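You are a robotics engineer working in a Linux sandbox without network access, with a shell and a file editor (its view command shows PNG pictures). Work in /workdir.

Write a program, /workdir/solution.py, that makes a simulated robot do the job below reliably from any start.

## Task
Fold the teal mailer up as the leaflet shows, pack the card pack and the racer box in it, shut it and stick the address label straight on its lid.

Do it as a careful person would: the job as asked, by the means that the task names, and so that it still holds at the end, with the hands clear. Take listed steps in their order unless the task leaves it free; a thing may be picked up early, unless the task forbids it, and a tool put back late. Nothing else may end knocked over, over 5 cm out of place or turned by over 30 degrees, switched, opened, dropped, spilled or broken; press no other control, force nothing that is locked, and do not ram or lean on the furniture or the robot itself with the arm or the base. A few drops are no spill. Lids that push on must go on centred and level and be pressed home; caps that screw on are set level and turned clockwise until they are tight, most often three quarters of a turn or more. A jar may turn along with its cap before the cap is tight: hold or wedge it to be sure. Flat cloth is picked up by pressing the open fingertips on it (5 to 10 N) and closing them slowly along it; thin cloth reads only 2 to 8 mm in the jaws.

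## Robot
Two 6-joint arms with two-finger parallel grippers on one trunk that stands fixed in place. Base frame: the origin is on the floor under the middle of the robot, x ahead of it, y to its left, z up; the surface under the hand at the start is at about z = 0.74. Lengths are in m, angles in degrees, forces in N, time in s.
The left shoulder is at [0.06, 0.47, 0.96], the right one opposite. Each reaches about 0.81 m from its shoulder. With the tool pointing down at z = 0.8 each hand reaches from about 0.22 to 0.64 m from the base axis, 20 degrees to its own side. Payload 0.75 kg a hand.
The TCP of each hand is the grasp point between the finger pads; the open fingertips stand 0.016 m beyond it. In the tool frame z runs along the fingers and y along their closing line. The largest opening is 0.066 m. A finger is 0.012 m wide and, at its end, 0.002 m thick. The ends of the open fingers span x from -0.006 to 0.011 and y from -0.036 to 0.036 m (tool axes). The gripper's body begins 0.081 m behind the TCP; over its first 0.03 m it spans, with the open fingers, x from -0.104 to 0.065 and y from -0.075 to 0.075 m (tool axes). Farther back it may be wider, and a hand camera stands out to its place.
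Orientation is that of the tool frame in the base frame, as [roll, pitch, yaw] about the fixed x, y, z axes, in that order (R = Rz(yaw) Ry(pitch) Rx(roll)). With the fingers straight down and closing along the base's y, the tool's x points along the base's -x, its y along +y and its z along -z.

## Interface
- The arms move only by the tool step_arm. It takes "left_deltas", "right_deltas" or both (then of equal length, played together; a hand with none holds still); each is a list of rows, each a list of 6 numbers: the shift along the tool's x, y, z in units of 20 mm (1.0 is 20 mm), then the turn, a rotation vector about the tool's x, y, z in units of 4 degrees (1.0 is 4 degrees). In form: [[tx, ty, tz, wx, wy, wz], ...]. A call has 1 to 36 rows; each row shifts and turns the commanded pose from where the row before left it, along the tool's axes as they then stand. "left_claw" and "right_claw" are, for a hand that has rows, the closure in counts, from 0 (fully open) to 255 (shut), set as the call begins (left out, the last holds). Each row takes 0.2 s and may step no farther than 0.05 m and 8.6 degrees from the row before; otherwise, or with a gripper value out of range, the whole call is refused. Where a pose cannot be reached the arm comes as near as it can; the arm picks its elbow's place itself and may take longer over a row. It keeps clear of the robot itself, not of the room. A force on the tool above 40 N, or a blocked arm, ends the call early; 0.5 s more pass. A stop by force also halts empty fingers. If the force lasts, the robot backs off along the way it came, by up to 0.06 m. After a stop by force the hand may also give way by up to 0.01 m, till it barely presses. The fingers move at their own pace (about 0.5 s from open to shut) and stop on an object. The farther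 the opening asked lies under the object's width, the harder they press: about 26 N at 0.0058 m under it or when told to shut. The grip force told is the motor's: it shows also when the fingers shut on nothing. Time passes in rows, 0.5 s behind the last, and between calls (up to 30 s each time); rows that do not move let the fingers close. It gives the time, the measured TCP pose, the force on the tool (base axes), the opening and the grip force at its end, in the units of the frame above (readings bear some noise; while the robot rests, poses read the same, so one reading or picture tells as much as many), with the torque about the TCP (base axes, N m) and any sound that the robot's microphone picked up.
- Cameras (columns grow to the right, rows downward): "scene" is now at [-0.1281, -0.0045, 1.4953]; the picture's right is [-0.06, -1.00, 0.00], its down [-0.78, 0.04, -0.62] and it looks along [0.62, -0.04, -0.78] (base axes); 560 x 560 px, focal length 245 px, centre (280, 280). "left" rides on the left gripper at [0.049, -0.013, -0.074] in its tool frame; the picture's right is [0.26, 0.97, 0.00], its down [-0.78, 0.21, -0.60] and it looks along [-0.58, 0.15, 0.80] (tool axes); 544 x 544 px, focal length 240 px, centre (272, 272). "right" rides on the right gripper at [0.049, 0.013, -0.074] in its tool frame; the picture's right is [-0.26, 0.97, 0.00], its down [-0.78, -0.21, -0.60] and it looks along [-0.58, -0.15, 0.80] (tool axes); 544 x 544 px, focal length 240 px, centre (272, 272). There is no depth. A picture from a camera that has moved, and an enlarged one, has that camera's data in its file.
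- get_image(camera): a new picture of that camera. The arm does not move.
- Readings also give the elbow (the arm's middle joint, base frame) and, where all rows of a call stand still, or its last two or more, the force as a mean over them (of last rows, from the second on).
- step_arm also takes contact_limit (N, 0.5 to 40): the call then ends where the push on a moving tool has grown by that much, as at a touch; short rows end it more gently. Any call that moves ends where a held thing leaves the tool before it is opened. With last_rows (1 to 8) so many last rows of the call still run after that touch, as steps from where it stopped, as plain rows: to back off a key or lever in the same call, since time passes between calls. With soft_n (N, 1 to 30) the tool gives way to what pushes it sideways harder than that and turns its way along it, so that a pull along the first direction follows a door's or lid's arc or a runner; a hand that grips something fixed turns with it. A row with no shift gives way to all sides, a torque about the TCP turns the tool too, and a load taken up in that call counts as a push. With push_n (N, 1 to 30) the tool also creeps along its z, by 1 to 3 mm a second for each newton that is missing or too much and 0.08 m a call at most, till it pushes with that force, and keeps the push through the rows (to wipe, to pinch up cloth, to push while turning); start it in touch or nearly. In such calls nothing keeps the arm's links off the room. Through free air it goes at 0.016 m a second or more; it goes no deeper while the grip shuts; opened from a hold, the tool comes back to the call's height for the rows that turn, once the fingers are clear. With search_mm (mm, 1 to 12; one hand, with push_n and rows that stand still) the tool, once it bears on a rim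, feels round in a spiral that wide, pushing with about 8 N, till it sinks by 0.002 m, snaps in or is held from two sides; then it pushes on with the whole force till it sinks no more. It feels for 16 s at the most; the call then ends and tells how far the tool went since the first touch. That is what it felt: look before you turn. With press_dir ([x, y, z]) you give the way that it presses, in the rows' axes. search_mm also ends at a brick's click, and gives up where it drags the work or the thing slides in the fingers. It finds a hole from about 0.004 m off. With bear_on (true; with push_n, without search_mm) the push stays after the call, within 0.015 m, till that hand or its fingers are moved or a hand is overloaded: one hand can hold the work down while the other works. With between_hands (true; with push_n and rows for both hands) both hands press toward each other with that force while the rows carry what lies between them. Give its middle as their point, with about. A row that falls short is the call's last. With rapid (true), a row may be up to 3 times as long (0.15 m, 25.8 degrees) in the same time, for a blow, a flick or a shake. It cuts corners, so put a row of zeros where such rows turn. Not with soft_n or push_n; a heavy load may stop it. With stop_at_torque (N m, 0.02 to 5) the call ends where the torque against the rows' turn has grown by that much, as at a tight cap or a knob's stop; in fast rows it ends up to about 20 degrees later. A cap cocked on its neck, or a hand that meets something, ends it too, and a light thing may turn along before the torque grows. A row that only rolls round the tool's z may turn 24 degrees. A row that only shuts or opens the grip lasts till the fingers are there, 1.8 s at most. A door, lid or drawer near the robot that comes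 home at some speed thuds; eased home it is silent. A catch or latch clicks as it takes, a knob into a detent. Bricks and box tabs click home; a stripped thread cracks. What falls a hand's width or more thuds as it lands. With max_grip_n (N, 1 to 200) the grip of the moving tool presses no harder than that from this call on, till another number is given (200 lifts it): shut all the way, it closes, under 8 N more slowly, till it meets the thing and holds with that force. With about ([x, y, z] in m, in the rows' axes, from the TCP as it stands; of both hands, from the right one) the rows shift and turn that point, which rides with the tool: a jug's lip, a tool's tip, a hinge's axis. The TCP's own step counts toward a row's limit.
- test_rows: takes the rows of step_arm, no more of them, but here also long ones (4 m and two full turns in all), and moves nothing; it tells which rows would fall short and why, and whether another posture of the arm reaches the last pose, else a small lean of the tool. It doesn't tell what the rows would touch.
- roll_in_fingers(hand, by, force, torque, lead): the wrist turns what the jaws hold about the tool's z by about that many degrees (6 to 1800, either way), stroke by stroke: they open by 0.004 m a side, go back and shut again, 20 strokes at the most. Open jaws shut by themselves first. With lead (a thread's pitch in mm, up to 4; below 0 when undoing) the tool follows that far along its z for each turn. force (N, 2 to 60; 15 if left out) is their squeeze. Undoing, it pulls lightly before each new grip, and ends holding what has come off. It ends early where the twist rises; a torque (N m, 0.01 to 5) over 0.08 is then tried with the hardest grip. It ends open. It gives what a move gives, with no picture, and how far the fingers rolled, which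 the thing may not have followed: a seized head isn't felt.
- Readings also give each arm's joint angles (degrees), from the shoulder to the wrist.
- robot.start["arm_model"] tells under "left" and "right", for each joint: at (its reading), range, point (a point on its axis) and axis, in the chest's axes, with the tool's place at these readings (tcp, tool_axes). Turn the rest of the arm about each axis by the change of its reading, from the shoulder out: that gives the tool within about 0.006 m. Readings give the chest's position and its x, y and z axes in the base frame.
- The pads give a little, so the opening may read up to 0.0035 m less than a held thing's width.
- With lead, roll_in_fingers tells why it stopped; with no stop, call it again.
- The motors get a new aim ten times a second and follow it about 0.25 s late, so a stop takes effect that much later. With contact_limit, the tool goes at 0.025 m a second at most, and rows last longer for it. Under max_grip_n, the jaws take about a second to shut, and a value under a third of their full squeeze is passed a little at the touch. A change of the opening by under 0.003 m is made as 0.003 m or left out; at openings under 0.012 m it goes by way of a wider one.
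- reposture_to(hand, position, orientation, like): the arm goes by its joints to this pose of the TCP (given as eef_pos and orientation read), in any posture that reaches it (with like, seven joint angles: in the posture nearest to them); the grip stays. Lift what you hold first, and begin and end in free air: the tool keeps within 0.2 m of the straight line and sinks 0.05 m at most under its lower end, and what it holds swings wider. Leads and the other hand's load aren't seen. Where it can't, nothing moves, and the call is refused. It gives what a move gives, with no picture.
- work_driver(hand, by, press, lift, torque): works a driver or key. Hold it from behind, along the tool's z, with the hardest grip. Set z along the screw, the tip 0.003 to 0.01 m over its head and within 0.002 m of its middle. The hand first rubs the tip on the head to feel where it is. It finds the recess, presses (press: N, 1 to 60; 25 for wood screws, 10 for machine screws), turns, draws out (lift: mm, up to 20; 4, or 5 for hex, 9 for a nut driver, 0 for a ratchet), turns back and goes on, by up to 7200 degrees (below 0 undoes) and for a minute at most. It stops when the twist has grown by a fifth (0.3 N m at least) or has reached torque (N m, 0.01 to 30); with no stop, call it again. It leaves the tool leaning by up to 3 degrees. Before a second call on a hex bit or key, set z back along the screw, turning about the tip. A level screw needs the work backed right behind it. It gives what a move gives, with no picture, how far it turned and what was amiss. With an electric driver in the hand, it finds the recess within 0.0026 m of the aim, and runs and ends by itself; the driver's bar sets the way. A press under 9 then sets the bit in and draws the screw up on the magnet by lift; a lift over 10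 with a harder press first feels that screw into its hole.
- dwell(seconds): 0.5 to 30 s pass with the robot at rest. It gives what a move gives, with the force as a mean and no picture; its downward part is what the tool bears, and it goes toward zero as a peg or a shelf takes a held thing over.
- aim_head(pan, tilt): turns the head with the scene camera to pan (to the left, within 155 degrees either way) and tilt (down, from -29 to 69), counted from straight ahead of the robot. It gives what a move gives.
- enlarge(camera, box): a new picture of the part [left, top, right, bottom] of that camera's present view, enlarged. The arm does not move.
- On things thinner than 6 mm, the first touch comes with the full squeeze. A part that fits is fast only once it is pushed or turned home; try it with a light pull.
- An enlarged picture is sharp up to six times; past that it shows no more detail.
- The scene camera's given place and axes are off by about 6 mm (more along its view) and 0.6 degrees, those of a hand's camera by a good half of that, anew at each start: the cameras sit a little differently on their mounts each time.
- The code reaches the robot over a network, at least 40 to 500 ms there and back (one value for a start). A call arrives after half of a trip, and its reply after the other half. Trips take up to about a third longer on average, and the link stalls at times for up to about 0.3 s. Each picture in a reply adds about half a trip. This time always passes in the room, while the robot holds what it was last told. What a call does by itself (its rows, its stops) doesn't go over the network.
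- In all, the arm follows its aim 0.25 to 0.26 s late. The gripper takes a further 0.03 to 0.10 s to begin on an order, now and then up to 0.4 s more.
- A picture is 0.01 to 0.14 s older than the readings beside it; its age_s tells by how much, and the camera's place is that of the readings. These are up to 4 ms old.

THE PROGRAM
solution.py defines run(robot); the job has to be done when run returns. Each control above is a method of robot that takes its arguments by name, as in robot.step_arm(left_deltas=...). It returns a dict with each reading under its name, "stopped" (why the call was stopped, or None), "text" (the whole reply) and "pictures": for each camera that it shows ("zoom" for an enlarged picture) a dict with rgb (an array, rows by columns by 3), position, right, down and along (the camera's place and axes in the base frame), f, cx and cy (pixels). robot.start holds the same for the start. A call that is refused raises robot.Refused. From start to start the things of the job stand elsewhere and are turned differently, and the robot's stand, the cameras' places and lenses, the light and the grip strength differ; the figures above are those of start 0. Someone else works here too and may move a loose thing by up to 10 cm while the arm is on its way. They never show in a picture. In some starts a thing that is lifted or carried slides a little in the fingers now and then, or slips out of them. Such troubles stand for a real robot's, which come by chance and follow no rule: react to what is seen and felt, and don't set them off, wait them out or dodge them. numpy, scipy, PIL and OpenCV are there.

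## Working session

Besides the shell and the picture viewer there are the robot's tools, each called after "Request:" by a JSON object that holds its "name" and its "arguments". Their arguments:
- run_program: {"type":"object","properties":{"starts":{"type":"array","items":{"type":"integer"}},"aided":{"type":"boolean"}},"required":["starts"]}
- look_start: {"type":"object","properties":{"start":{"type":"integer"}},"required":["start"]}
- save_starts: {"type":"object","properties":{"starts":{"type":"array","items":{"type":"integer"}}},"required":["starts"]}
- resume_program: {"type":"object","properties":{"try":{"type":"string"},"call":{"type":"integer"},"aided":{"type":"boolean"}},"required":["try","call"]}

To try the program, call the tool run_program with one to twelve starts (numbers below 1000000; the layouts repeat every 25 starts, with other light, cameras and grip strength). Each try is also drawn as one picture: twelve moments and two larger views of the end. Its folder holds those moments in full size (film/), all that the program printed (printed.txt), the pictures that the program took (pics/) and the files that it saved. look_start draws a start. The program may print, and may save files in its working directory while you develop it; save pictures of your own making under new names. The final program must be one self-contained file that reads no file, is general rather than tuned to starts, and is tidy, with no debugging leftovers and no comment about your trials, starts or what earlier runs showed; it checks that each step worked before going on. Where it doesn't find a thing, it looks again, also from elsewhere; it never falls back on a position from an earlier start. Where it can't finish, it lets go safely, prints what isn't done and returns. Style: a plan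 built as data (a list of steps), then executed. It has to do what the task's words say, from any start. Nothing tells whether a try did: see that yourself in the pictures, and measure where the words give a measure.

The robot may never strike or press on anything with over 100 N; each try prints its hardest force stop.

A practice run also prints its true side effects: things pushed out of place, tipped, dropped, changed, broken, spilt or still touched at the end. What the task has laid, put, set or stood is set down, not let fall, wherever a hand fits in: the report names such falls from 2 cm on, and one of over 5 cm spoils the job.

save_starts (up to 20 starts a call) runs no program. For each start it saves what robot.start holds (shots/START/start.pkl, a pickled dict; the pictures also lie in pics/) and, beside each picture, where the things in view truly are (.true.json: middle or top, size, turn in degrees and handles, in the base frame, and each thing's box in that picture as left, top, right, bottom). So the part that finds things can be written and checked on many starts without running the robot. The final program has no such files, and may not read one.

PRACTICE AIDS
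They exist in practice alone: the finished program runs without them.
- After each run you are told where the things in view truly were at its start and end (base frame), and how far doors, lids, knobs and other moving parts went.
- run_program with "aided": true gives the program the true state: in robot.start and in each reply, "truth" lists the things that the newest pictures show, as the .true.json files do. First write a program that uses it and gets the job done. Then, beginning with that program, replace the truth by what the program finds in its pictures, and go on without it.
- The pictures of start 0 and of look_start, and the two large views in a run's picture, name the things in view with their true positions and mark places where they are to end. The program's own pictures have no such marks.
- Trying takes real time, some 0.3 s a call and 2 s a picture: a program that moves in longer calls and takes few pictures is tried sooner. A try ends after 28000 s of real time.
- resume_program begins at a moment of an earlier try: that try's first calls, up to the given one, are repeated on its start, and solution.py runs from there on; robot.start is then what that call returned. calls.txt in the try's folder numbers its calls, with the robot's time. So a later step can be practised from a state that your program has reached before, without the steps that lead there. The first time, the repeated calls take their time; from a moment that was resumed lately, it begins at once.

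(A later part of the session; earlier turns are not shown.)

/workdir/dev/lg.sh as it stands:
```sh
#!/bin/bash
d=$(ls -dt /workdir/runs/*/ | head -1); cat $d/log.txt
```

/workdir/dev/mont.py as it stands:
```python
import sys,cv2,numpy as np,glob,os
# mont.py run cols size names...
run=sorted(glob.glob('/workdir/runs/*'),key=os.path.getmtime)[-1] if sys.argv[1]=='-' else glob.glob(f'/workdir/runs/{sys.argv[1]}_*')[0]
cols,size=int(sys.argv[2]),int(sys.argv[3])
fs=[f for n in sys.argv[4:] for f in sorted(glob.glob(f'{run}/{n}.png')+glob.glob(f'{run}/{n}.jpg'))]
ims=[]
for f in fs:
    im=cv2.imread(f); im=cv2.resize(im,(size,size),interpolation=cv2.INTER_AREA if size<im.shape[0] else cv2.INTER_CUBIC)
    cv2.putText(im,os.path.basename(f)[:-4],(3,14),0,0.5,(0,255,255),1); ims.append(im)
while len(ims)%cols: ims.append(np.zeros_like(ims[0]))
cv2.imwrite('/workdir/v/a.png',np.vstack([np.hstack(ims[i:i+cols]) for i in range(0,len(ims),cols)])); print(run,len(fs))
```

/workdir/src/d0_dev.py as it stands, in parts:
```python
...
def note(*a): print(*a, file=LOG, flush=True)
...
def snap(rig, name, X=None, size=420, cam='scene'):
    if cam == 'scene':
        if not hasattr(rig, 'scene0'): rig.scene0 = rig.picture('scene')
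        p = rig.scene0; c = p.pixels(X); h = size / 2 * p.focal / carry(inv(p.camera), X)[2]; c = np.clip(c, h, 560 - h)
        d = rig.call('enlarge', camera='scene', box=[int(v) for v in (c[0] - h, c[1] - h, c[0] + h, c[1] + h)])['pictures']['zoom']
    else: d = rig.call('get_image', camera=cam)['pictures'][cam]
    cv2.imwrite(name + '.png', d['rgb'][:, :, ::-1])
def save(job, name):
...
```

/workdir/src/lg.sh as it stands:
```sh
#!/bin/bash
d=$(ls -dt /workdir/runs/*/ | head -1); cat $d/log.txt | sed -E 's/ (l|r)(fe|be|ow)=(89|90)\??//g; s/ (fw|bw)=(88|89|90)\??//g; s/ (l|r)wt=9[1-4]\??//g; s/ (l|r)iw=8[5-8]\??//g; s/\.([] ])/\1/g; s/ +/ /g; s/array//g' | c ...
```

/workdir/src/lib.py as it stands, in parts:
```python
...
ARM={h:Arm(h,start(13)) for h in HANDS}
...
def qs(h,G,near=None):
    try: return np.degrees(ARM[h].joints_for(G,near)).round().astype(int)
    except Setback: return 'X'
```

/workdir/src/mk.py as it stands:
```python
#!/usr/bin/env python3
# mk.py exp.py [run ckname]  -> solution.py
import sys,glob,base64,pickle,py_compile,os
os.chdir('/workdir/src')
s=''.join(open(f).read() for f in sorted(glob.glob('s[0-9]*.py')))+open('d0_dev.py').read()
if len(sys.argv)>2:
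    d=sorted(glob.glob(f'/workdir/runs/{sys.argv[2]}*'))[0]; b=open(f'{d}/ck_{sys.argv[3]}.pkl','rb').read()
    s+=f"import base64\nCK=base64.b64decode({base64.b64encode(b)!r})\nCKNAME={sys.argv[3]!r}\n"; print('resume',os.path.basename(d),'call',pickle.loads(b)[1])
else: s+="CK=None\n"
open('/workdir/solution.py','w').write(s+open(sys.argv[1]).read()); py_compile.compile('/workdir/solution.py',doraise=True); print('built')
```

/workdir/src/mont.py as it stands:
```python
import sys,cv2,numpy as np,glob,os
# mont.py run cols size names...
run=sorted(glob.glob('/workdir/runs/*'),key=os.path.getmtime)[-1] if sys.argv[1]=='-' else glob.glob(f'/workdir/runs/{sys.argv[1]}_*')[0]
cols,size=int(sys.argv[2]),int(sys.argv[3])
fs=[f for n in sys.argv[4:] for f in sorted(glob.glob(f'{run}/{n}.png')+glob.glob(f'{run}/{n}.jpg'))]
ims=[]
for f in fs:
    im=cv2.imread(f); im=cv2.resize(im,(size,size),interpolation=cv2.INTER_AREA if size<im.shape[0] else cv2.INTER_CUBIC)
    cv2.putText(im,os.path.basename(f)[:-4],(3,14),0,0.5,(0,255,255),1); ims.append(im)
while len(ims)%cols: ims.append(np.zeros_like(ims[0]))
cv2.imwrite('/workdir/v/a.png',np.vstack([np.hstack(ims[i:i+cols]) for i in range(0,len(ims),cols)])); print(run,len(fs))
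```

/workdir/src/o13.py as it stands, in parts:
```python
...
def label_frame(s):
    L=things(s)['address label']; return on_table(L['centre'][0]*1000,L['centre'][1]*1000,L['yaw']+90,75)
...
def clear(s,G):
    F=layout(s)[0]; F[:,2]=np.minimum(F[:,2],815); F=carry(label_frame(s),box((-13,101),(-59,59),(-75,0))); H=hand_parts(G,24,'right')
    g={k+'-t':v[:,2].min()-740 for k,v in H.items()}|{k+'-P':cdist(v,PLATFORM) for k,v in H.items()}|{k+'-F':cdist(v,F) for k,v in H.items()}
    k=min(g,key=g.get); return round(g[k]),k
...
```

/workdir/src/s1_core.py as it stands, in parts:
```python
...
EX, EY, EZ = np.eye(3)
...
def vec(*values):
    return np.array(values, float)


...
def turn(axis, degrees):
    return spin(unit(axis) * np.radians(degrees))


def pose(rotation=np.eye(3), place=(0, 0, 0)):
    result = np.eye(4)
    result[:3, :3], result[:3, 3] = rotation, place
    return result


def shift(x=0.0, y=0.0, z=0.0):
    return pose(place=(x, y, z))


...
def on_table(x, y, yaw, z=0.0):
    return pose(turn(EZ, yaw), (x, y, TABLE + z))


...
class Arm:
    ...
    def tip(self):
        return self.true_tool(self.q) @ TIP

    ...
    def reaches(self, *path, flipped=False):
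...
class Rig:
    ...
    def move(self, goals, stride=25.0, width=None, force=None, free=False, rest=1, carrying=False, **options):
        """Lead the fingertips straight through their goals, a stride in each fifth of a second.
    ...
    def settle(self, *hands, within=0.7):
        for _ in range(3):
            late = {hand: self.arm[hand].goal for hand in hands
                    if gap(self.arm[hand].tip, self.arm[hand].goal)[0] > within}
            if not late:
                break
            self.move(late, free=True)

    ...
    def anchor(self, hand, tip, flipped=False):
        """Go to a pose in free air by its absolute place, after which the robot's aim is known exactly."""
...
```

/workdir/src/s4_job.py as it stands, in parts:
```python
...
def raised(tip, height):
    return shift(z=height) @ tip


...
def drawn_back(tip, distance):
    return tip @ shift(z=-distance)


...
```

```bash
cd /workdir/src; cat > x13.py <<'E'
def lgrip(f,side,beta,psi,phi,cam,x=-32):
    return f@shift(x,side*14,0)@pose(turn(EX,side*phi)@turn(EY,psi)@turn(EZ,side*(90+beta))@np.column_stack([cam*EY,-cam*EZ,-EX]))
@guarded
def run(job):
    rig=job.rig; L=rig.robot.truth['address label']; c=vec(*L['centre'])*1000; f=on_table(c[0],c[1],L['yaw']+90,75)
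    def tell(n):
        snap(rig,n,rig.arm['right'].tip[:3,3]+(30,-10,0),200); snap(rig,n+'r',cam='right'); a=rig.arm['right']
        note(n,{k:v for k,v in rig.robot.truth['address label'].items() if k not in('name','box')},a.tip[:3,3].round(),a.force,a.width)
    G=lgrip(f,1,15,0,28,1)
    fl=not rig.arm['right'].reaches(drawn_back(G,70),G,raised(G,110)); note('flipped',fl)
    rig.anchor('right',raised(drawn_back(G,70),50),fl)
    rig.move({'right':drawn_back(G,35)},width={'right':26},free=True); rig.settle('right'); tell('t0')
    rig.move({'right':G},stride=6,free=True); tell('t1')
    rig.move({'right':raised(G,6)},width={'right':0},rest=5); tell('t2')
    save(job,'pinch')
    rig.move({'right':raised(G,25)},stride=4); tell('t3')
    rig.move({'right':raised(G,50)},stride=4); tell('t4')
    rig.move({'right':raised(G,110)},stride=8); tell('t5')
    save(job,'up')
E
python3 - <<'E'
from o13 import *
f=label_frame(13)
for cam in (1,-1):
    G=lgrip(f,1,15,0,28,cam); print(cam,G[:3,0].round(2),qs('right',G),[ARM['right'].reaches(drawn_back(G,70),G,raised(G,110),flipped=fl) for fl in (False,True)],clear(13,G))
E
python3 mk.py x13.py 071 shut
```

```text
1 [-0.99 -0.07 -0.12] [ 63  35 115 -31  89  81] [True, True] (0, 'cube-P')
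-1 [0.99 0.07 0.12] [ 64  35 116 -30  88 -98] [True, True] (0, 'd405-P')
resume 071_start13 call 782
built
```

```bash
cd /workdir/src; python3 - <<'E'
from o13 import *
f=label_frame(13)
for b,psi,phi in ((15,15,28),(15,20,24),(10,20,24),(15,25,20)):
    G=lgrip(f,1,b,psi,phi,1); print(G[:3,2].round(2),qs('right',G),clear(13,G),clear(13,drawn_back(G,35)))
E
sed -i 's/G=lgrip(f,1,15,0,28,1)/G=raised(lgrip(f,1,12,18,26,1),2)/' x13.py; python3 mk.py x13.py 071 shut
```

```text
[ 0.12 -0.85 -0.51] [ 63  32 117 -30  86  66] (11, 'cube-P') (19, 'rail-P')
[ 0.11 -0.87 -0.47] [ 63  34 115 -30  88  60] (12, 'f--F') (14, 'rail-P')
[ 0.02 -0.89 -0.45] [ 60  36 112 -27  91  59] (12, 'f+-F') (22, 'f+-F')
[ 0.1  -0.9  -0.43] [ 63  36 113 -30  90  55] (11, 'f--F') (10, 'rail-P')
resume 071_start13 call 782
built
```

Request:
{"name": "resume_program", "arguments": {"try": "071_start13", "call": 782, "aided": true}}

```text
start 13: the program ran to its end; ended at 1411 s after 20 calls; force stops 0; side effects: order label is still touched; picture: runs/073_start13/film.png
truly, at the start (base frame, m): teal mailer middle [0.348, 0.0, 0.741], turned -90.0 degrees; card pack middle [0.345, 0.323, 0.758], turned -6.0 degrees; teal mailer inside top [0.352, 0.0, 0.743], turned -90.0 degrees; racer box middle [0.365, 0.452, 0.76], turned -13.0 degrees; address label middle [0.278, -0.348, 0.815], turned -99.0 degrees; teal mailer right outer wall middle [0.347, -0.126, 0.741], turned to -0.0 degrees (shut 90.0, open 0.0); teal mailer left inner wall middle [0.348, 0.197, 0.741], turned to 0.0 degrees (shut 90.0, open 0.0); teal mailer right wall top middle [0.347, -0.162, 0.741], turned to 0.0 degrees (shut 90.0, open 0.0); teal mailer right front ear middle [0.26, -0.115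, 0.741], turned to -0.0 degrees (shut 90.0, open 0.0); teal mailer left wall top middle [0.348, 0.162, 0.741], turned to 0.0 degrees (shut 90.0, open 0.0); teal mailer right back ear middle [0.435, -0.115, 0.741], turned to 0.0 degrees (shut 90.0, open 0.0); teal mailer right inner wall middle [0.347, -0.197, 0.741], turned to 0.0 degrees (shut 90.0, open 0.0); teal mailer left outer wall middle [0.348, 0.126, 0.741], turned to -0.0 degrees (shut 90.0, open 0.0); teal mailer front wall middle [0.259, 0.0, 0.741], turned to 0.0 degrees (shut 90.0, open 0.0); teal mailer back wall middle [0.437, 0.0, 0.741], turned to -0.0 degrees (shut 90.0, open 0.0); teal mailer left back ear middle [0.436, 0.115, 0.741], turned to 0.0 degrees (shut 90.0, open 0.0)
truly, at the end (base frame, m): address label middle [0.273, -0.347, 0.905], turned -108.0 degrees; label feeder middle [0.319, -0.355, 0.777], turned -99.0 degrees; order board middle [0.355, 0.392, 0.744], turned -9.0 degrees; teal mailer left wall top middle [0.398, 0.102, 0.806], turned to 93.6 degrees (shut 90.0, open 0.0); teal mailer left outer wall middle [0.398, 0.105, 0.774], turned to 89.6 degrees (shut 90.0, open 0.0); teal mailer left lid wing middle [0.399, 0.094, 0.78], turned to 89.1 degrees (shut 90.0, open 0.0); teal mailer right wall top middle [0.393, -0.078, 0.807], turned to 82.5 degrees (shut 90.0, open 0.0); teal mailer right outer wall middle [0.393, -0.082, 0.774], turned to 89.6 degrees (shut 90.0, open 0.0); teal mailer right inner wall middle [0.393, -0.075, 0.775], turned to 96.8 degrees (shut 90.0, open 0.0); teal mailer lid middle [0.396, 0.012, 0.804], turned to 91.5 degrees (shut 90.0, open 0.0); teal mailer front wall middle [0.339, 0.013, 0.774], turned to 89.4 degrees (shut 90.0, open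 0.0); teal mailer tuck flap middle [0.342, 0.013, 0.773], turned to 88.1 degrees (shut 90.0, open 0.0); teal mailer back wall middle [0.452, 0.01, 0.774], turned to 90.9 degrees (shut 90.0, open 0.0)
truly, parts that move: teal mailer right outer wall turns from 90 (shut) to 0 (open) degrees: -0 at the start, -0 to 89.6 on the way, 89.6 at the end; teal mailer left inner wall turns from 90 (shut) to 0 (open) degrees: 0 at the start, 0 to 85.8 on the way, 85.8 at the end; teal mailer right wall top turns from 90 (shut) to 0 (open) degrees: 0 at the start, 0 to 82.5 on the way, 82.5 at the end; teal mailer right front ear turns from 90 (shut) to 0 (open) degrees: -0 at the start, -0 to 89.5 on the way, 89.5 at the end; teal mailer left wall top turns from 90 (shut) to 0 (open) degrees: 0 at the start, 0 to 93.6 on the way, 93.6 at the end; teal mailer right back ear turns from 90 (shut) to 0 (open) degrees: 0 at the start, 0 to 0 on the way, 0 at the end; teal mailer right inner wall turns from 90 (shut) to 0 (open) degrees: 0 at the start, 0 to 96.8 on the way, 96.8 at the end; teal mailer left outer wall turns from 90 (shut) to 0 (open) degrees: -0 at the start, -0 to 89.6 on the way, 89.6 at the end
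```

```bash
cd /workdir/src; ./lg.sh 330; python3 mont.py - 4 400 't*'
```

```text
flipped False
t0 {'centre': [0.278, -0.348, 0.815], 'size': [0.059, 0.083, 0.0], 'yaw': -99.0, 'tilt': 0, 'foot_top_z': [0.814, 0.816]} [ 247 -299 834] [0.9 2.6 4.1] 25.8
t1 {'centre': [0.278, -0.348, 0.815], 'size': [0.059, 0.083, 0.0], 'yaw': -99.0, 'tilt': 0, 'foot_top_z': [0.814, 0.816]} [ 249 -327 817] [ 3.2 7.6 -4.3] 25.8
t2 {'centre': [0.279, -0.35, 0.824], 'size': [0.059, 0.083, 0.0], 'yaw': -98.0, 'tilt': 1, 'foot_top_z': [0.815, 0.832]} [ 250 -329 824] [ 4.42 6.61 -4.41] 0.0
== checkpoint pinch call 793 t 1401.0
t3 {'centre': [0.275, -0.351, 0.833], 'size': [0.059, 0.083, 0.0], 'yaw': -103.0, 'tilt': 19, 'foot_top_z': [0.815, 0.85]} [ 248 -329 842] [ 3.4 6.1 -7.3] 0.0
t4 {'centre': [0.273, -0.346, 0.846], 'size': [0.059, 0.083, 0.0], 'yaw': -109.0, 'tilt': 38, 'foot_top_z': [0.817, 0.875]} [ 248 -330 866] [ 3.2 3.7 -6.2] 0.0
t5 {'centre': [0.273, -0.347, 0.905], 'size': [0.059, 0.083, 0.0], 'yaw': -108.0, 'tilt': 37, 'foot_top_z': [0.876, 0.934]} [ 248 -331 926] [-0.1 0.1 -8.1] 0.0
== checkpoint up call 802 t 1409.7
/workdir/runs/073_start13 12
```

View /workdir/v/a.png

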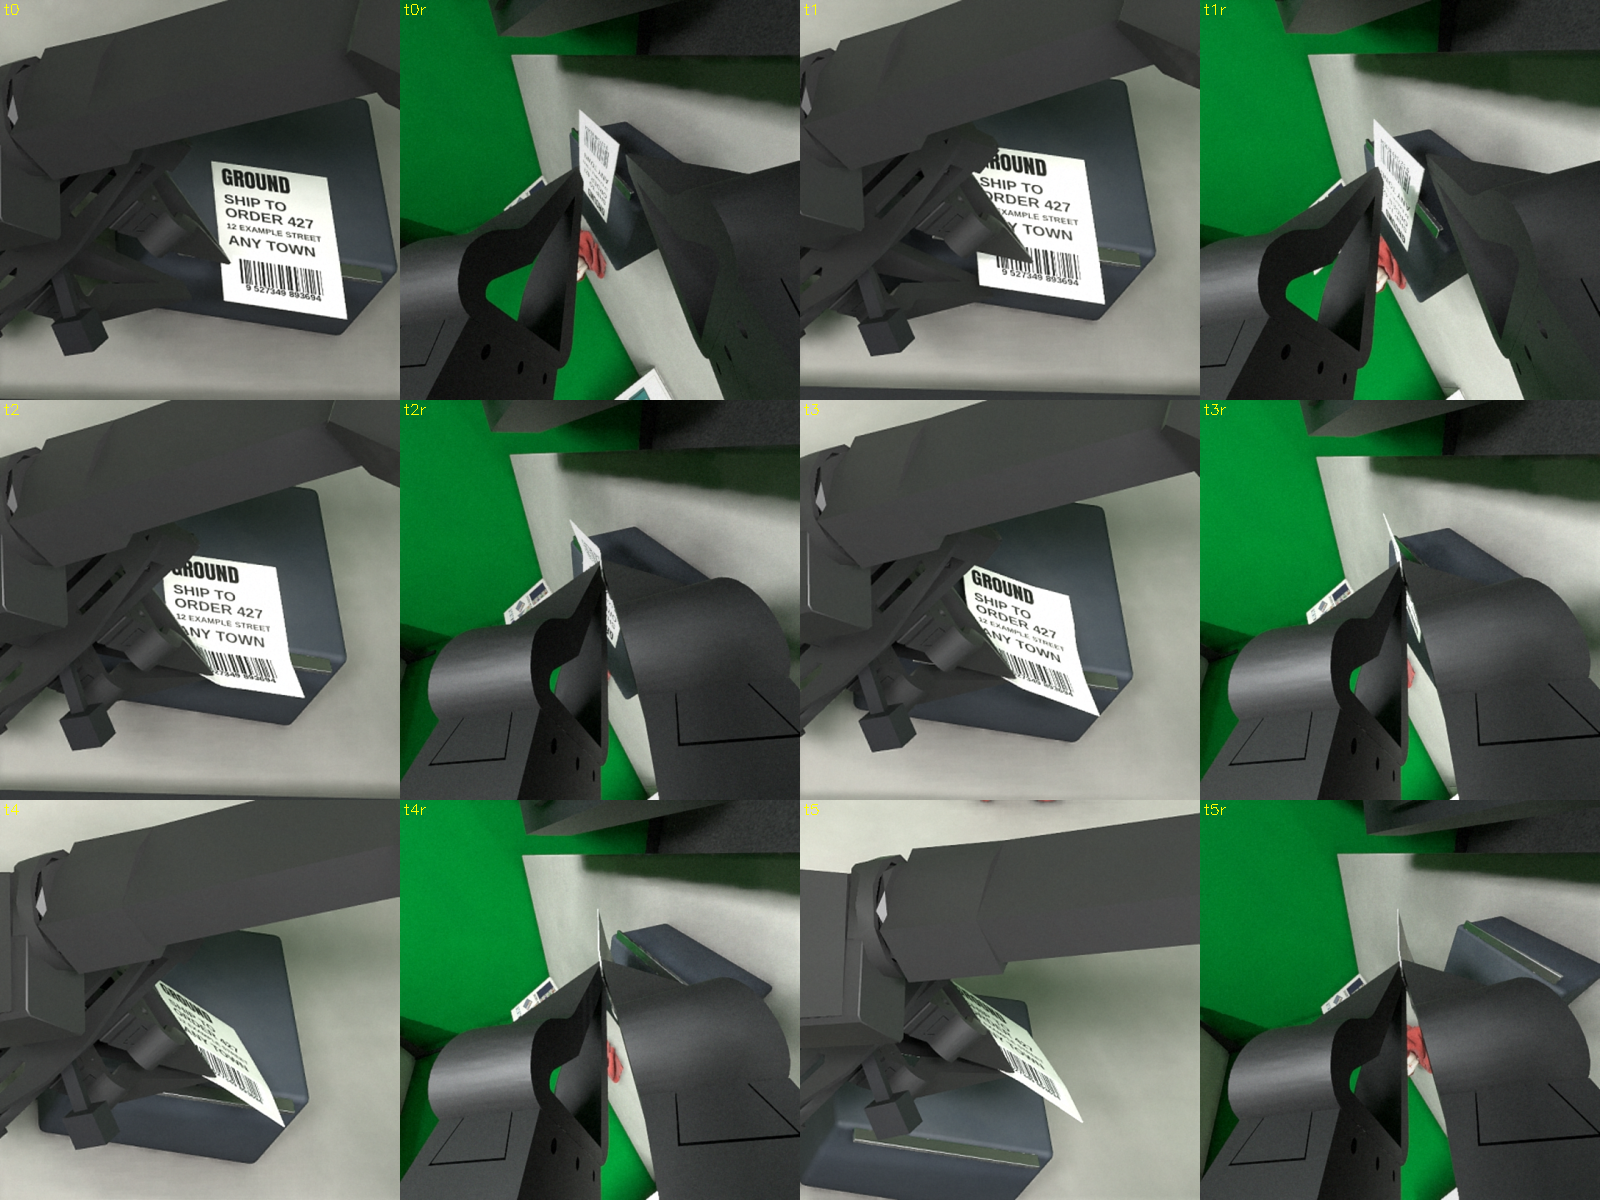

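```bash
cd /workdir/src; ls -la; wc -l s1_core.py s2_model.py s3_cal.py s4_job.py d0_dev.py; cat s1_core.py
```

```text
total 240
drwxr-xr-x  2 agent agent  4096 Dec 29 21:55 .
drwxr-xr-x 10 agent agent  4096 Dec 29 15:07 ..
-rw-r--r--  1 agent agent  5762 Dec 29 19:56 d0_dev.py
-rw-r--r--  1 agent agent   329 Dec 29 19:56 dry.py
-rwxr-xr-x  1 agent agent   249 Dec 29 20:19 lg.sh
-rw-r--r--  1 agent agent  9051 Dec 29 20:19 lib.py
-rwxr-xr-x  1 agent agent   677 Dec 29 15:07 mk.py
-rw-r--r--  1 agent agent   759 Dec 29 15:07 mont.py
-rw-r--r--  1 agent agent  1277 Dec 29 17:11 o1.py
-rw-r--r--  1 agent agent   248 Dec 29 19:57 o10.py
-rw-r--r--  1 agent agent  1077 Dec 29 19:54 o11.py
-rw-r--r--  1 agent agent   617 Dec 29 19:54 o12.py
-rw-r--r--  1 agent agent  1352 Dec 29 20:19 o13.py
-rw-r--r--  1 agent agent   771 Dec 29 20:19 o14.py
-rw-r--r--  1 agent agent   852 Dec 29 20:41 o15.py
-rw-r--r--  1 agent agent  1441 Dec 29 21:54 o16.py
-rw-r--r--  1 agent agent   793 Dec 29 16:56 o2.py
-rw-r--r--  1 agent agent   719 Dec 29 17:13 o3.py
-rw-r--r--  1 agent agent   631 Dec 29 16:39 o4.py
-rw-r--r--  1 agent agent   636 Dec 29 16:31 o5.py
-rw-r--r--  1 agent agent   334 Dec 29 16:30 o6.py
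-rw-r--r--  1 agent agent  1189 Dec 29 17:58 o7.py
-rw-r--r--  1 agent agent  1328 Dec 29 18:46 o8.py
-rw-r--r--  1 agent agent   738 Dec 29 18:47 o9.py
-rw-r--r--  1 agent agent   336 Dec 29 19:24 q.py
-rw-r--r--  1 agent agent 17807 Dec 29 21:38 s1_core.py
-rw-r--r--  1 agent agent 10528 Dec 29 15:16 s2_model.py
-rw-r--r--  1 agent agent  5146 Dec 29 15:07 s3_cal.py
-rw-r--r--  1 agent agent 25365 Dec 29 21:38 s4_job.py
-rw-r--r--  1 agent agent   509 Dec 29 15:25 x1.py
-rw-r--r--  1 agent agent   520 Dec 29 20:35 x10.py
-rw-r--r--  1 agent agent   145 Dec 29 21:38 x11.py
-rw-r--r--  1 agent agent  1585 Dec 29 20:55 x12.py
-rw-r--r--  1 agent agent  1208 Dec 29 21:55 x13.py
-rw-r--r--  1 agent agent  1268 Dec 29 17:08 x2.py
-rw-r--r--  1 agent agent    88 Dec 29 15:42 x3.py
-rw-r--r--  1 agent agent  1143 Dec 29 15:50 x4.py
-rw-r--r--  1 agent agent   754 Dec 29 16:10 x5.py
-rw-r--r--  1 agent agent   258 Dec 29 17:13 x6.py
-rw-r--r--  1 agent agent   640 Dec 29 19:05 x7.py
-rw-r--r--  1 agent agent  1265 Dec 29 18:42 x8.py
-rw-r--r--  1 agent agent  1813 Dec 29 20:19 x9.py
-rw-r--r--  1 agent agent  3013 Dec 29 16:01 xb.py
-rw-r--r--  1 agent agent   130 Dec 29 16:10 xr.py
  407 s1_core.py
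  197 s2_model.py
   96 s3_cal.py
  522 s4_job.py
   95 d0_dev.py
 1317 total
"""Fold the teal mailer, pack it, shut it and label it.

Lengths are in mm and angles in degrees unless a name says otherwise. The mailer's own frame has its
origin under the middle of its floor, X towards the lid, Y to the left and Z up.
"""
import cv2
import numpy as np
from scipy.ndimage import map_coordinates
from scipy.optimize import least_squares
from scipy.spatial.transform import Rotation

TABLE = 740.0
HANDS = ('left', 'right')
SIDE = {'left': 1, 'right': -1}
OTHER = {'left': 'right', 'right': 'left'}
EX, EY, EZ = np.eye(3)
inv = np.linalg.inv
norm = np.linalg.norm


class Setback(Exception):
    """A step went wrong in a way that another attempt may mend."""


class Slip(Setback):
    """What was between the fingers has left them."""


# ---------------------------------------------------------------- geometry

def vec(*values):
    return np.array(values, float)


def sin(degrees):
    return np.sin(np.radians(degrees))


def cos(degrees):
    return np.cos(np.radians(degrees))


def wrap(degrees, period=360):
    return (degrees + period / 2) % period - period / 2


def unit(v):
    return np.asarray(v, float) / norm(v)


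def spin(rotvec):
    """Rotation matrix of a rotation vector in radians."""
    return cv2.Rodrigues(np.asarray(rotvec, float))[0]


def rotvec_of(rotation):
    return Rotation.from_matrix(rotation[:3, :3]).as_rotvec()


def turn(axis, degrees):
    return spin(unit(axis) * np.radians(degrees))


def pose(rotation=np.eye(3), place=(0, 0, 0)):
    result = np.eye(4)
    result[:3, :3], result[:3, 3] = rotation, place
    return result


def shift(x=0.0, y=0.0, z=0.0):
    return pose(place=(x, y, z))


def nudge(six):
    """Pose of a shift in mm followed by a rotation vector in degrees."""
    return pose(spin(np.radians(six[3:])), six[:3])


def about(point, axis, degrees):
    rotation = turn(axis, degrees)
    return pose(rotation, point - rotation @ point)


def on_table(x, y, yaw, z=0.0):
    return pose(turn(EZ, yaw), (x, y, TABLE + z))


def yaw_of(frame):
    return np.degrees(np.arctan2(frame[1, 0], frame[0, 0]))


def carry(frame, points):
    return np.asarray(points, float) @ frame[:3, :3].T + frame[:3, 3]


def gap(a, b):
    """Distance and angle between two poses."""
    return norm(a[:3, 3] - b[:3, 3]), np.degrees(norm(rotvec_of(a[:3, :3].T @ b[:3, :3])))


def between(a, b, share):
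    rotation = a[:3, :3] @ spin(share * rotvec_of(a[:3, :3].T @ b[:3, :3]))
    return pose(rotation, a[:3, 3] + share * (b[:3, 3] - a[:3, 3]))


def pieces(a, b, stride, twist):
    distance, angle = gap(a, b)
    return max(1, int(np.ceil(max(distance / stride, angle / twist) - 1e-6)))


def attitude(lean_x, lean_y, camera):
    """Tool axes of a hand that leans towards X and Y by these angles, its camera on the side of this bearing."""
    z = -unit([np.tan(np.radians(lean_x)), np.tan(np.radians(lean_y)), 1])
    y = unit(np.cross(z, [cos(camera), sin(camera), 0]))
    return np.column_stack([np.cross(y, z), y, z])


# ---------------------------------------------------------------- arms

TIP = shift(3.7, 0, 16)            # the point between the ends of the fingers, in the tool frame
OPEN = 66.0


class Arm:
    """One arm: its kinematics, the errors found in them, and the lag that friction gives its joints."""

    JOINTS = [0, 1, 3, 4, 5, 6]
    STIFFNESS = vec(110, 190, 170, 30, 60, 15) * 1000
    SAG = vec(0, 2.35, 1.3, 6, 3, 0)              # degrees for each metre that the hand's weight hangs out
    PLAY = vec(0.17, 0.01, -0.03, 0.15, 0.17, 0.19)
    EASY = np.radians([45, 15, 80, 0, 70, 0])

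    def __init__(self, name, start):
        model = {key: np.array(value, float) for key, value in start['arm_model'][name].items()
                 if key in ('at', 'range', 'point', 'axis', 'tcp', 'tool_axes')}
        chest = vec(*start['chest position'])
        self.name = name
        self.zero = np.radians(model['at'][self.JOINTS])
        self.limits = np.radians(model['range'][self.JOINTS])
        self.points = (model['point'][self.JOINTS] + chest) * 1000
        self.axes = np.array([unit(axis) for axis in model['axis'][self.JOINTS]])
        self.tool = pose(Rotation.from_matrix(model['tool_axes'].T).as_matrix(), (model['tcp'] + chest) * 1000)
        self.base, self.offsets = np.eye(4), np.zeros(6)
        self.extra_sag, self.extra_play = np.zeros(6), np.zeros(6)
        self.read(start)
        self.mount = inv(self.told) @ Picture(start['pictures'][name]).camera
        self.restart()

    def chain(self, q):
        """Tool pose and Jacobian at these joint angles."""
        frame, axes, points = np.eye(4), [], []
        for axis, point, angle in zip(self.axes, self.points, q - self.zero):
            axes.append(frame[:3, :3] @ axis)
            points.append(carry(frame, point))
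            rotation = spin(axis * angle)
            frame = frame @ pose(rotation, point - rotation @ point)
        frame = frame @ self.tool
        return frame, np.vstack([np.cross(axes, frame[:3, 3] - np.array(points)).T, np.transpose(axes)])

    def solve(self, target, q):
        """Joint angles near q that give this tool pose, and what they miss it by."""
        weights = vec(1, 1, 1, 200, 200, 200)
        for _ in range(60):
            frame, jacobian = self.chain(q)
            error = np.r_[target[:3, 3] - frame[:3, 3], rotvec_of(target @ inv(frame))] * weights
            if norm(error) < 0.01:
                break
            jacobian = jacobian * weights[:, None]
            step = jacobian.T @ np.linalg.solve(jacobian @ jacobian.T + 10 * np.eye(6), error)
            q = q + step / max(1, np.abs(step).max() / 0.3)
        return q, norm(error)

    def true_tool(self, q):
        return self.base @ self.chain(q + self.offsets)[0]

    @property
    def tip(self):
        return self.true_tool(self.q) @ TIP

    @property
    def flipped(self):
        return self.q[4] < 0

    def joints_for(self, tip, near=None, flipped=False):
        """Motor angles that bring the fingertips to this pose: near the given ones, or with the wrist bent this way."""
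        q, miss = self.solve(inv(self.base) @ tip @ inv(TIP), self.EASY if near is None else near + self.offsets)
        if near is None:
            q = wrap(q, 2 * np.pi)
            if (q[4] < 0) != flipped:
                q = self.solve(inv(self.base) @ tip @ inv(TIP),
                               wrap(q * vec(1, 1, 1, 1, -1, 1) + vec(0, 0, 0, np.pi, 0, np.pi), 2 * np.pi))[0]
        q = q - self.offsets
        if miss > 1 or np.minimum(q - self.limits[:, 0], self.limits[:, 1] - q).min() < np.radians(1):
            raise Setback(f'the {self.name} hand cannot reach {tip[:3, 3].round()}')
        return q

    def reaches(self, *path, flipped=False):
        q = None
        try:
            for tip in path:
                q = self.joints_for(tip, q, flipped)
        except Setback:
            return False
        return True

    def read(self, reply):
        reading = {key[len(self.name) + 1:]: value for key, value in reply.items() if key.startswith(self.name + '_')}
        rotation = Rotation.from_euler('xyz', reading['orientation'], degrees=True).as_matrix()
        self.told = pose(rotation, vec(*reading['eef_pos']) * 1000)
        self.q = self.solve(self.told, np.radians(reading['joint angles'])[self.JOINTS])[0]
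        self.force = vec(*reading.get('mean force', reading['force']))
        self.width = reading['width'] * 1000

    def restart(self, command=None):
        """Take the present place as the goal, as the robot does after a stop."""
        self.command = self.told if command is None else command
        self.aim = self.solve(self.command, self.q)[0]
        self.goal, self.synced = self.tip, command is not None

    def lag(self, q):
        """By how much the joints hang under their aims, and by how much more friction holds them back."""
        frame, jacobian = self.chain(q)
        lever = (jacobian[2] - 120 * np.cross(jacobian[3:].T, frame[:3, 2])[:, 2]) / 1000
        return (np.radians(self.SAG * lever) + self.extra_sag,
                np.radians(self.PLAY + 1.6 * np.abs(lever)) + self.extra_play)

    def aims_along(self, path, force):
        """Motor aims that lead the fingertips along the path in spite of friction, pushing with this force."""
        sag, play = self.lag(self.q)
        drag = np.clip((self.aim - self.q - sag) / play, -1, 1)
        q, aims, self.run = self.q, [], np.zeros(6)
        for tip in path:
            step = self.joints_for(tip, q) - q
            q = q + step
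            self.run = np.where(step * self.run < 0, step, self.run + step)
            drag = np.clip(drag + step / np.radians(0.04), -1, 1)
            sag, play = self.lag(q)
            push = force(tip) if callable(force) else force
            aims.append(q + sag + play * drag + self.chain(q)[1][:3].T @ push / self.STIFFNESS)
        return aims

    def learn_lag(self):
        """After a move through free air, note by how much each joint has stayed behind its aim."""
        sag, play = self.lag(self.q)
        way = np.sign(self.run) * (np.abs(self.run) > np.radians(0.08))
        surprise = np.clip(self.aim - self.q - sag - play * way, -0.01, 0.01) * np.abs(way)
        self.extra_sag += 0.4 * surprise
        self.extra_play = np.clip(self.extra_play + 0.06 * surprise * way, -0.001, 0.004)


class Rig:
    """Both arms and the cameras, moved by true fingertip poses."""

    def __init__(self, robot):
        self.robot = robot
        self.arm = {hand: Arm(hand, robot.start) for hand in HANDS}
        self.heard = ''

    def call(self, control, **arguments):
        try:
            reply = getattr(self.robot, control)(**arguments)
        except self.robot.Refused as refusal:
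            raise Setback(f'{control} was refused: {refusal}')
        if 'left_eef_pos' in reply:
            for arm in self.arm.values():
                arm.read(reply)
        self.heard += ' '.join(line for line in reply['text'].splitlines() if 'click' in line)
        return reply

    @staticmethod
    def in_step(starts, goals, stride, twist):
        """Cut the hands' ways through their goals into equally many short pieces."""
        ways = {hand: [starts[hand]] for hand in goals}
        for i in range(max(map(len, goals.values()))):
            ends = {hand: (ways[hand][-1], goals[hand][min(i, len(goals[hand]) - 1)]) for hand in goals}
            count = max(pieces(*pair, stride, twist) for pair in ends.values())
            for hand, pair in ends.items():
                ways[hand] += [between(*pair, (k + 1) / count) for k in range(count)]
        return ways

    def move(self, goals, stride=25.0, width=None, force=None, free=False, rest=1, carrying=False, **options):
        """Lead the fingertips straight through their goals, a stride in each fifth of a second.

        goals, width and force are given by hand; free says that the move ends in free air. Unless something is
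        being carried, the move goes on when card slips out of the fingers.
        """
        goals = {hand: goal if isinstance(goal, list) else [goal] for hand, goal in goals.items()}
        ways = self.in_step({hand: self.arm[hand].goal for hand in goals}, goals, stride, 6.5)
        aims = {hand: self.arm[hand].aims_along(way[1:], (force or {}).get(hand, np.zeros(3)))
                for hand, way in ways.items()}
        joints = np.hstack([[self.arm[hand].aim, *aims[hand]] for hand in goals])
        joints = np.vstack([np.linspace(a, b, int(np.degrees(np.abs(b - a).max()) / 10) + 2)[1:]
                            for a, b in zip(joints, joints[1:])])
        commands = self.in_step({hand: self.arm[hand].command for hand in goals},
                                {hand: [self.arm[hand].chain(q)[0] for q in joints[:, 6 * i:6 * i + 6]]
                                 for i, hand in enumerate(goals)}, 49, 8.4)
        try:
            self.play({hand: way + way[-1:] * rest for hand, way in commands.items()}, width or {}, options)
        except Slip:
            if carrying:
                raise
            reached = np.argmin([sum(sum(gap(way[i], self.arm[hand].tip)) for hand, way in ways.items())
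                                 for i in range(max(map(len, ways.values())) - 1)])
            return self.move({hand: way[reached + 1:] for hand, way in ways.items()}, stride, width, force, free, rest,
                             **options)
        for hand in goals:
            arm = self.arm[hand]
            arm.command, arm.aim, arm.goal = commands[hand][-1], aims[hand][-1], ways[hand][-1]
            if free and arm.synced:
                arm.learn_lag()

    def play(self, commands, width, options):
        rows = {}
        for hand, way in commands.items():
            steps = [inv(a) @ b for a, b in zip(way, way[1:])]
            rows[hand] = [np.r_[step[:3, 3] / 20, np.degrees(rotvec_of(step)) / 4].tolist() for step in steps]
        claws = {f'{hand}_claw': int(round(255 * (1 - opening / OPEN))) for hand, opening in width.items()}
        for first in range(0, max(map(len, rows.values())), 36):
            deltas = {f'{hand}_deltas': rows[hand][first:first + 36] for hand in rows}
            reply = self.call('step_arm', **deltas, **claws, **options)
            trouble = reply['stopped'] or next((key for key in reply if 'out of reach' in key), None)
            if trouble:
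                note('trouble', {hand: (np.degrees(self.arm[hand].q).round(), gap(self.arm[hand].told, commands[hand][min(first + 36, len(commands[hand]) - 1)])) for hand in rows})  # dev
                for hand in rows:
                    self.arm[hand].restart()
                raise (Slip if 'held thing' in trouble else Setback)(f'a move was stopped: {trouble}')

    def grip(self, hand, width, rest=4, **options):
        self.play({hand: [self.arm[hand].command] * (rest + 1)}, {hand: width}, options)

    def settle(self, *hands, within=0.7):
        for _ in range(3):
            late = {hand: self.arm[hand].goal for hand in hands
                    if gap(self.arm[hand].tip, self.arm[hand].goal)[0] > within}
            if not late:
                break
            self.move(late, free=True)

    def insist(self, hand, push, most, within=2.5):
        """Push harder and harder, up to this many newtons, till the fingertips have got to their goal."""
        arm = self.arm[hand]
        for _ in range(4):
            short = (arm.goal - arm.tip)[:3, 3]
            note('insist', short.round(1), push.round(1))  # dev
            if norm(short) < within:
                break
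            jacobian = arm.chain(arm.q)[1][:3]
            push = push + 0.7 * np.linalg.solve(jacobian / arm.STIFFNESS @ jacobian.T, short)
            push = push * min(1, most / norm(push))
            self.move({hand: arm.goal}, force={hand: push}, rest=2)
        return push

    def travel(self, goals, width=None):
        """Take the hands through free air to these poses, turning them the way that their joints allow."""
        ends = {hand: (self.arm[hand].q, self.arm[hand].joints_for(goal, flipped=self.arm[hand].flipped))
                for hand, goal in goals.items()}
        count = max(int(np.degrees(np.abs(b - a).max()) / 6) + 1 for a, b in ends.values())
        ways = {}
        for hand, (a, b) in ends.items():
            arm, ways[hand] = self.arm[hand], []
            for share in np.linspace(0, 1, count + 1)[1:]:
                place = between(arm.goal, goals[hand], share)[:3, 3]
                ways[hand].append(pose((arm.true_tool(a + share * (b - a)) @ TIP)[:3, :3], place))
        self.move(ways, stride=35, width=width, free=True)

    def anchor(self, hand, tip, flipped=False):
        """Go to a pose in free air by its absolute place, after which the robot's aim is known exactly."""
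        arm = self.arm[hand]
        q = arm.joints_for(tip, flipped=flipped)
        tool = arm.chain(q)[0]
        self.call('reposture_to', hand=hand, position=(tool[:3, 3] / 1000).tolist(),
                  orientation=Rotation.from_matrix(tool[:3, :3]).as_euler('xyz', degrees=True).tolist(),
                  like=np.insert(np.degrees(q), 2, 0).tolist())
        arm.restart(tool)

    def picture(self, camera):
        picture = Picture(self.call('get_image', camera=camera)['pictures'][camera])
        if camera in HANDS:
            arm = self.arm[camera]
            picture.q, picture.camera = arm.q, arm.true_tool(arm.q) @ arm.mount
        return picture


class Picture:
    """A picture with the pose and lens of its camera."""

    def __init__(self, data):
        self.rgb = np.asarray(data['rgb'], np.float32)
        self.focal, self.centre = data['f'], vec(data['cx'], data['cy'])
        axes = np.column_stack([data['right'], data['down'], data['along']])
        self.camera = pose(Rotation.from_matrix(axes).as_matrix(), vec(*data['position']) * 1000)
        red, green, blue = cv2.GaussianBlur(self.rgb, (0, 0), 0.6).transpose(2, 0, 1)
        self.light = green
        self.teal = (np.minimum(green, 1.3 * blue) + np.minimum(blue, 1.3 * green)) / 2 - red
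        self.tint = (np.minimum(green, blue) - red) / (np.maximum(green, blue) + 15)

    def pixels(self, points, camera=None):
        local = carry(inv(self.camera if camera is None else camera), points)
        return local[..., :2] / np.maximum(local[..., 2:], 1.0) * self.focal + self.centre

    def rays(self, pixels):
        flat = (np.asarray(pixels) - self.centre) / self.focal
        return np.concatenate([flat, np.ones_like(flat[..., :1])], -1) @ self.camera[:3, :3].T

    @staticmethod
    def sample(layer, pixels, outside=np.nan):
        return map_coordinates(layer, [pixels[..., 1] - 0.5, pixels[..., 0] - 0.5], order=1, cval=outside)
```

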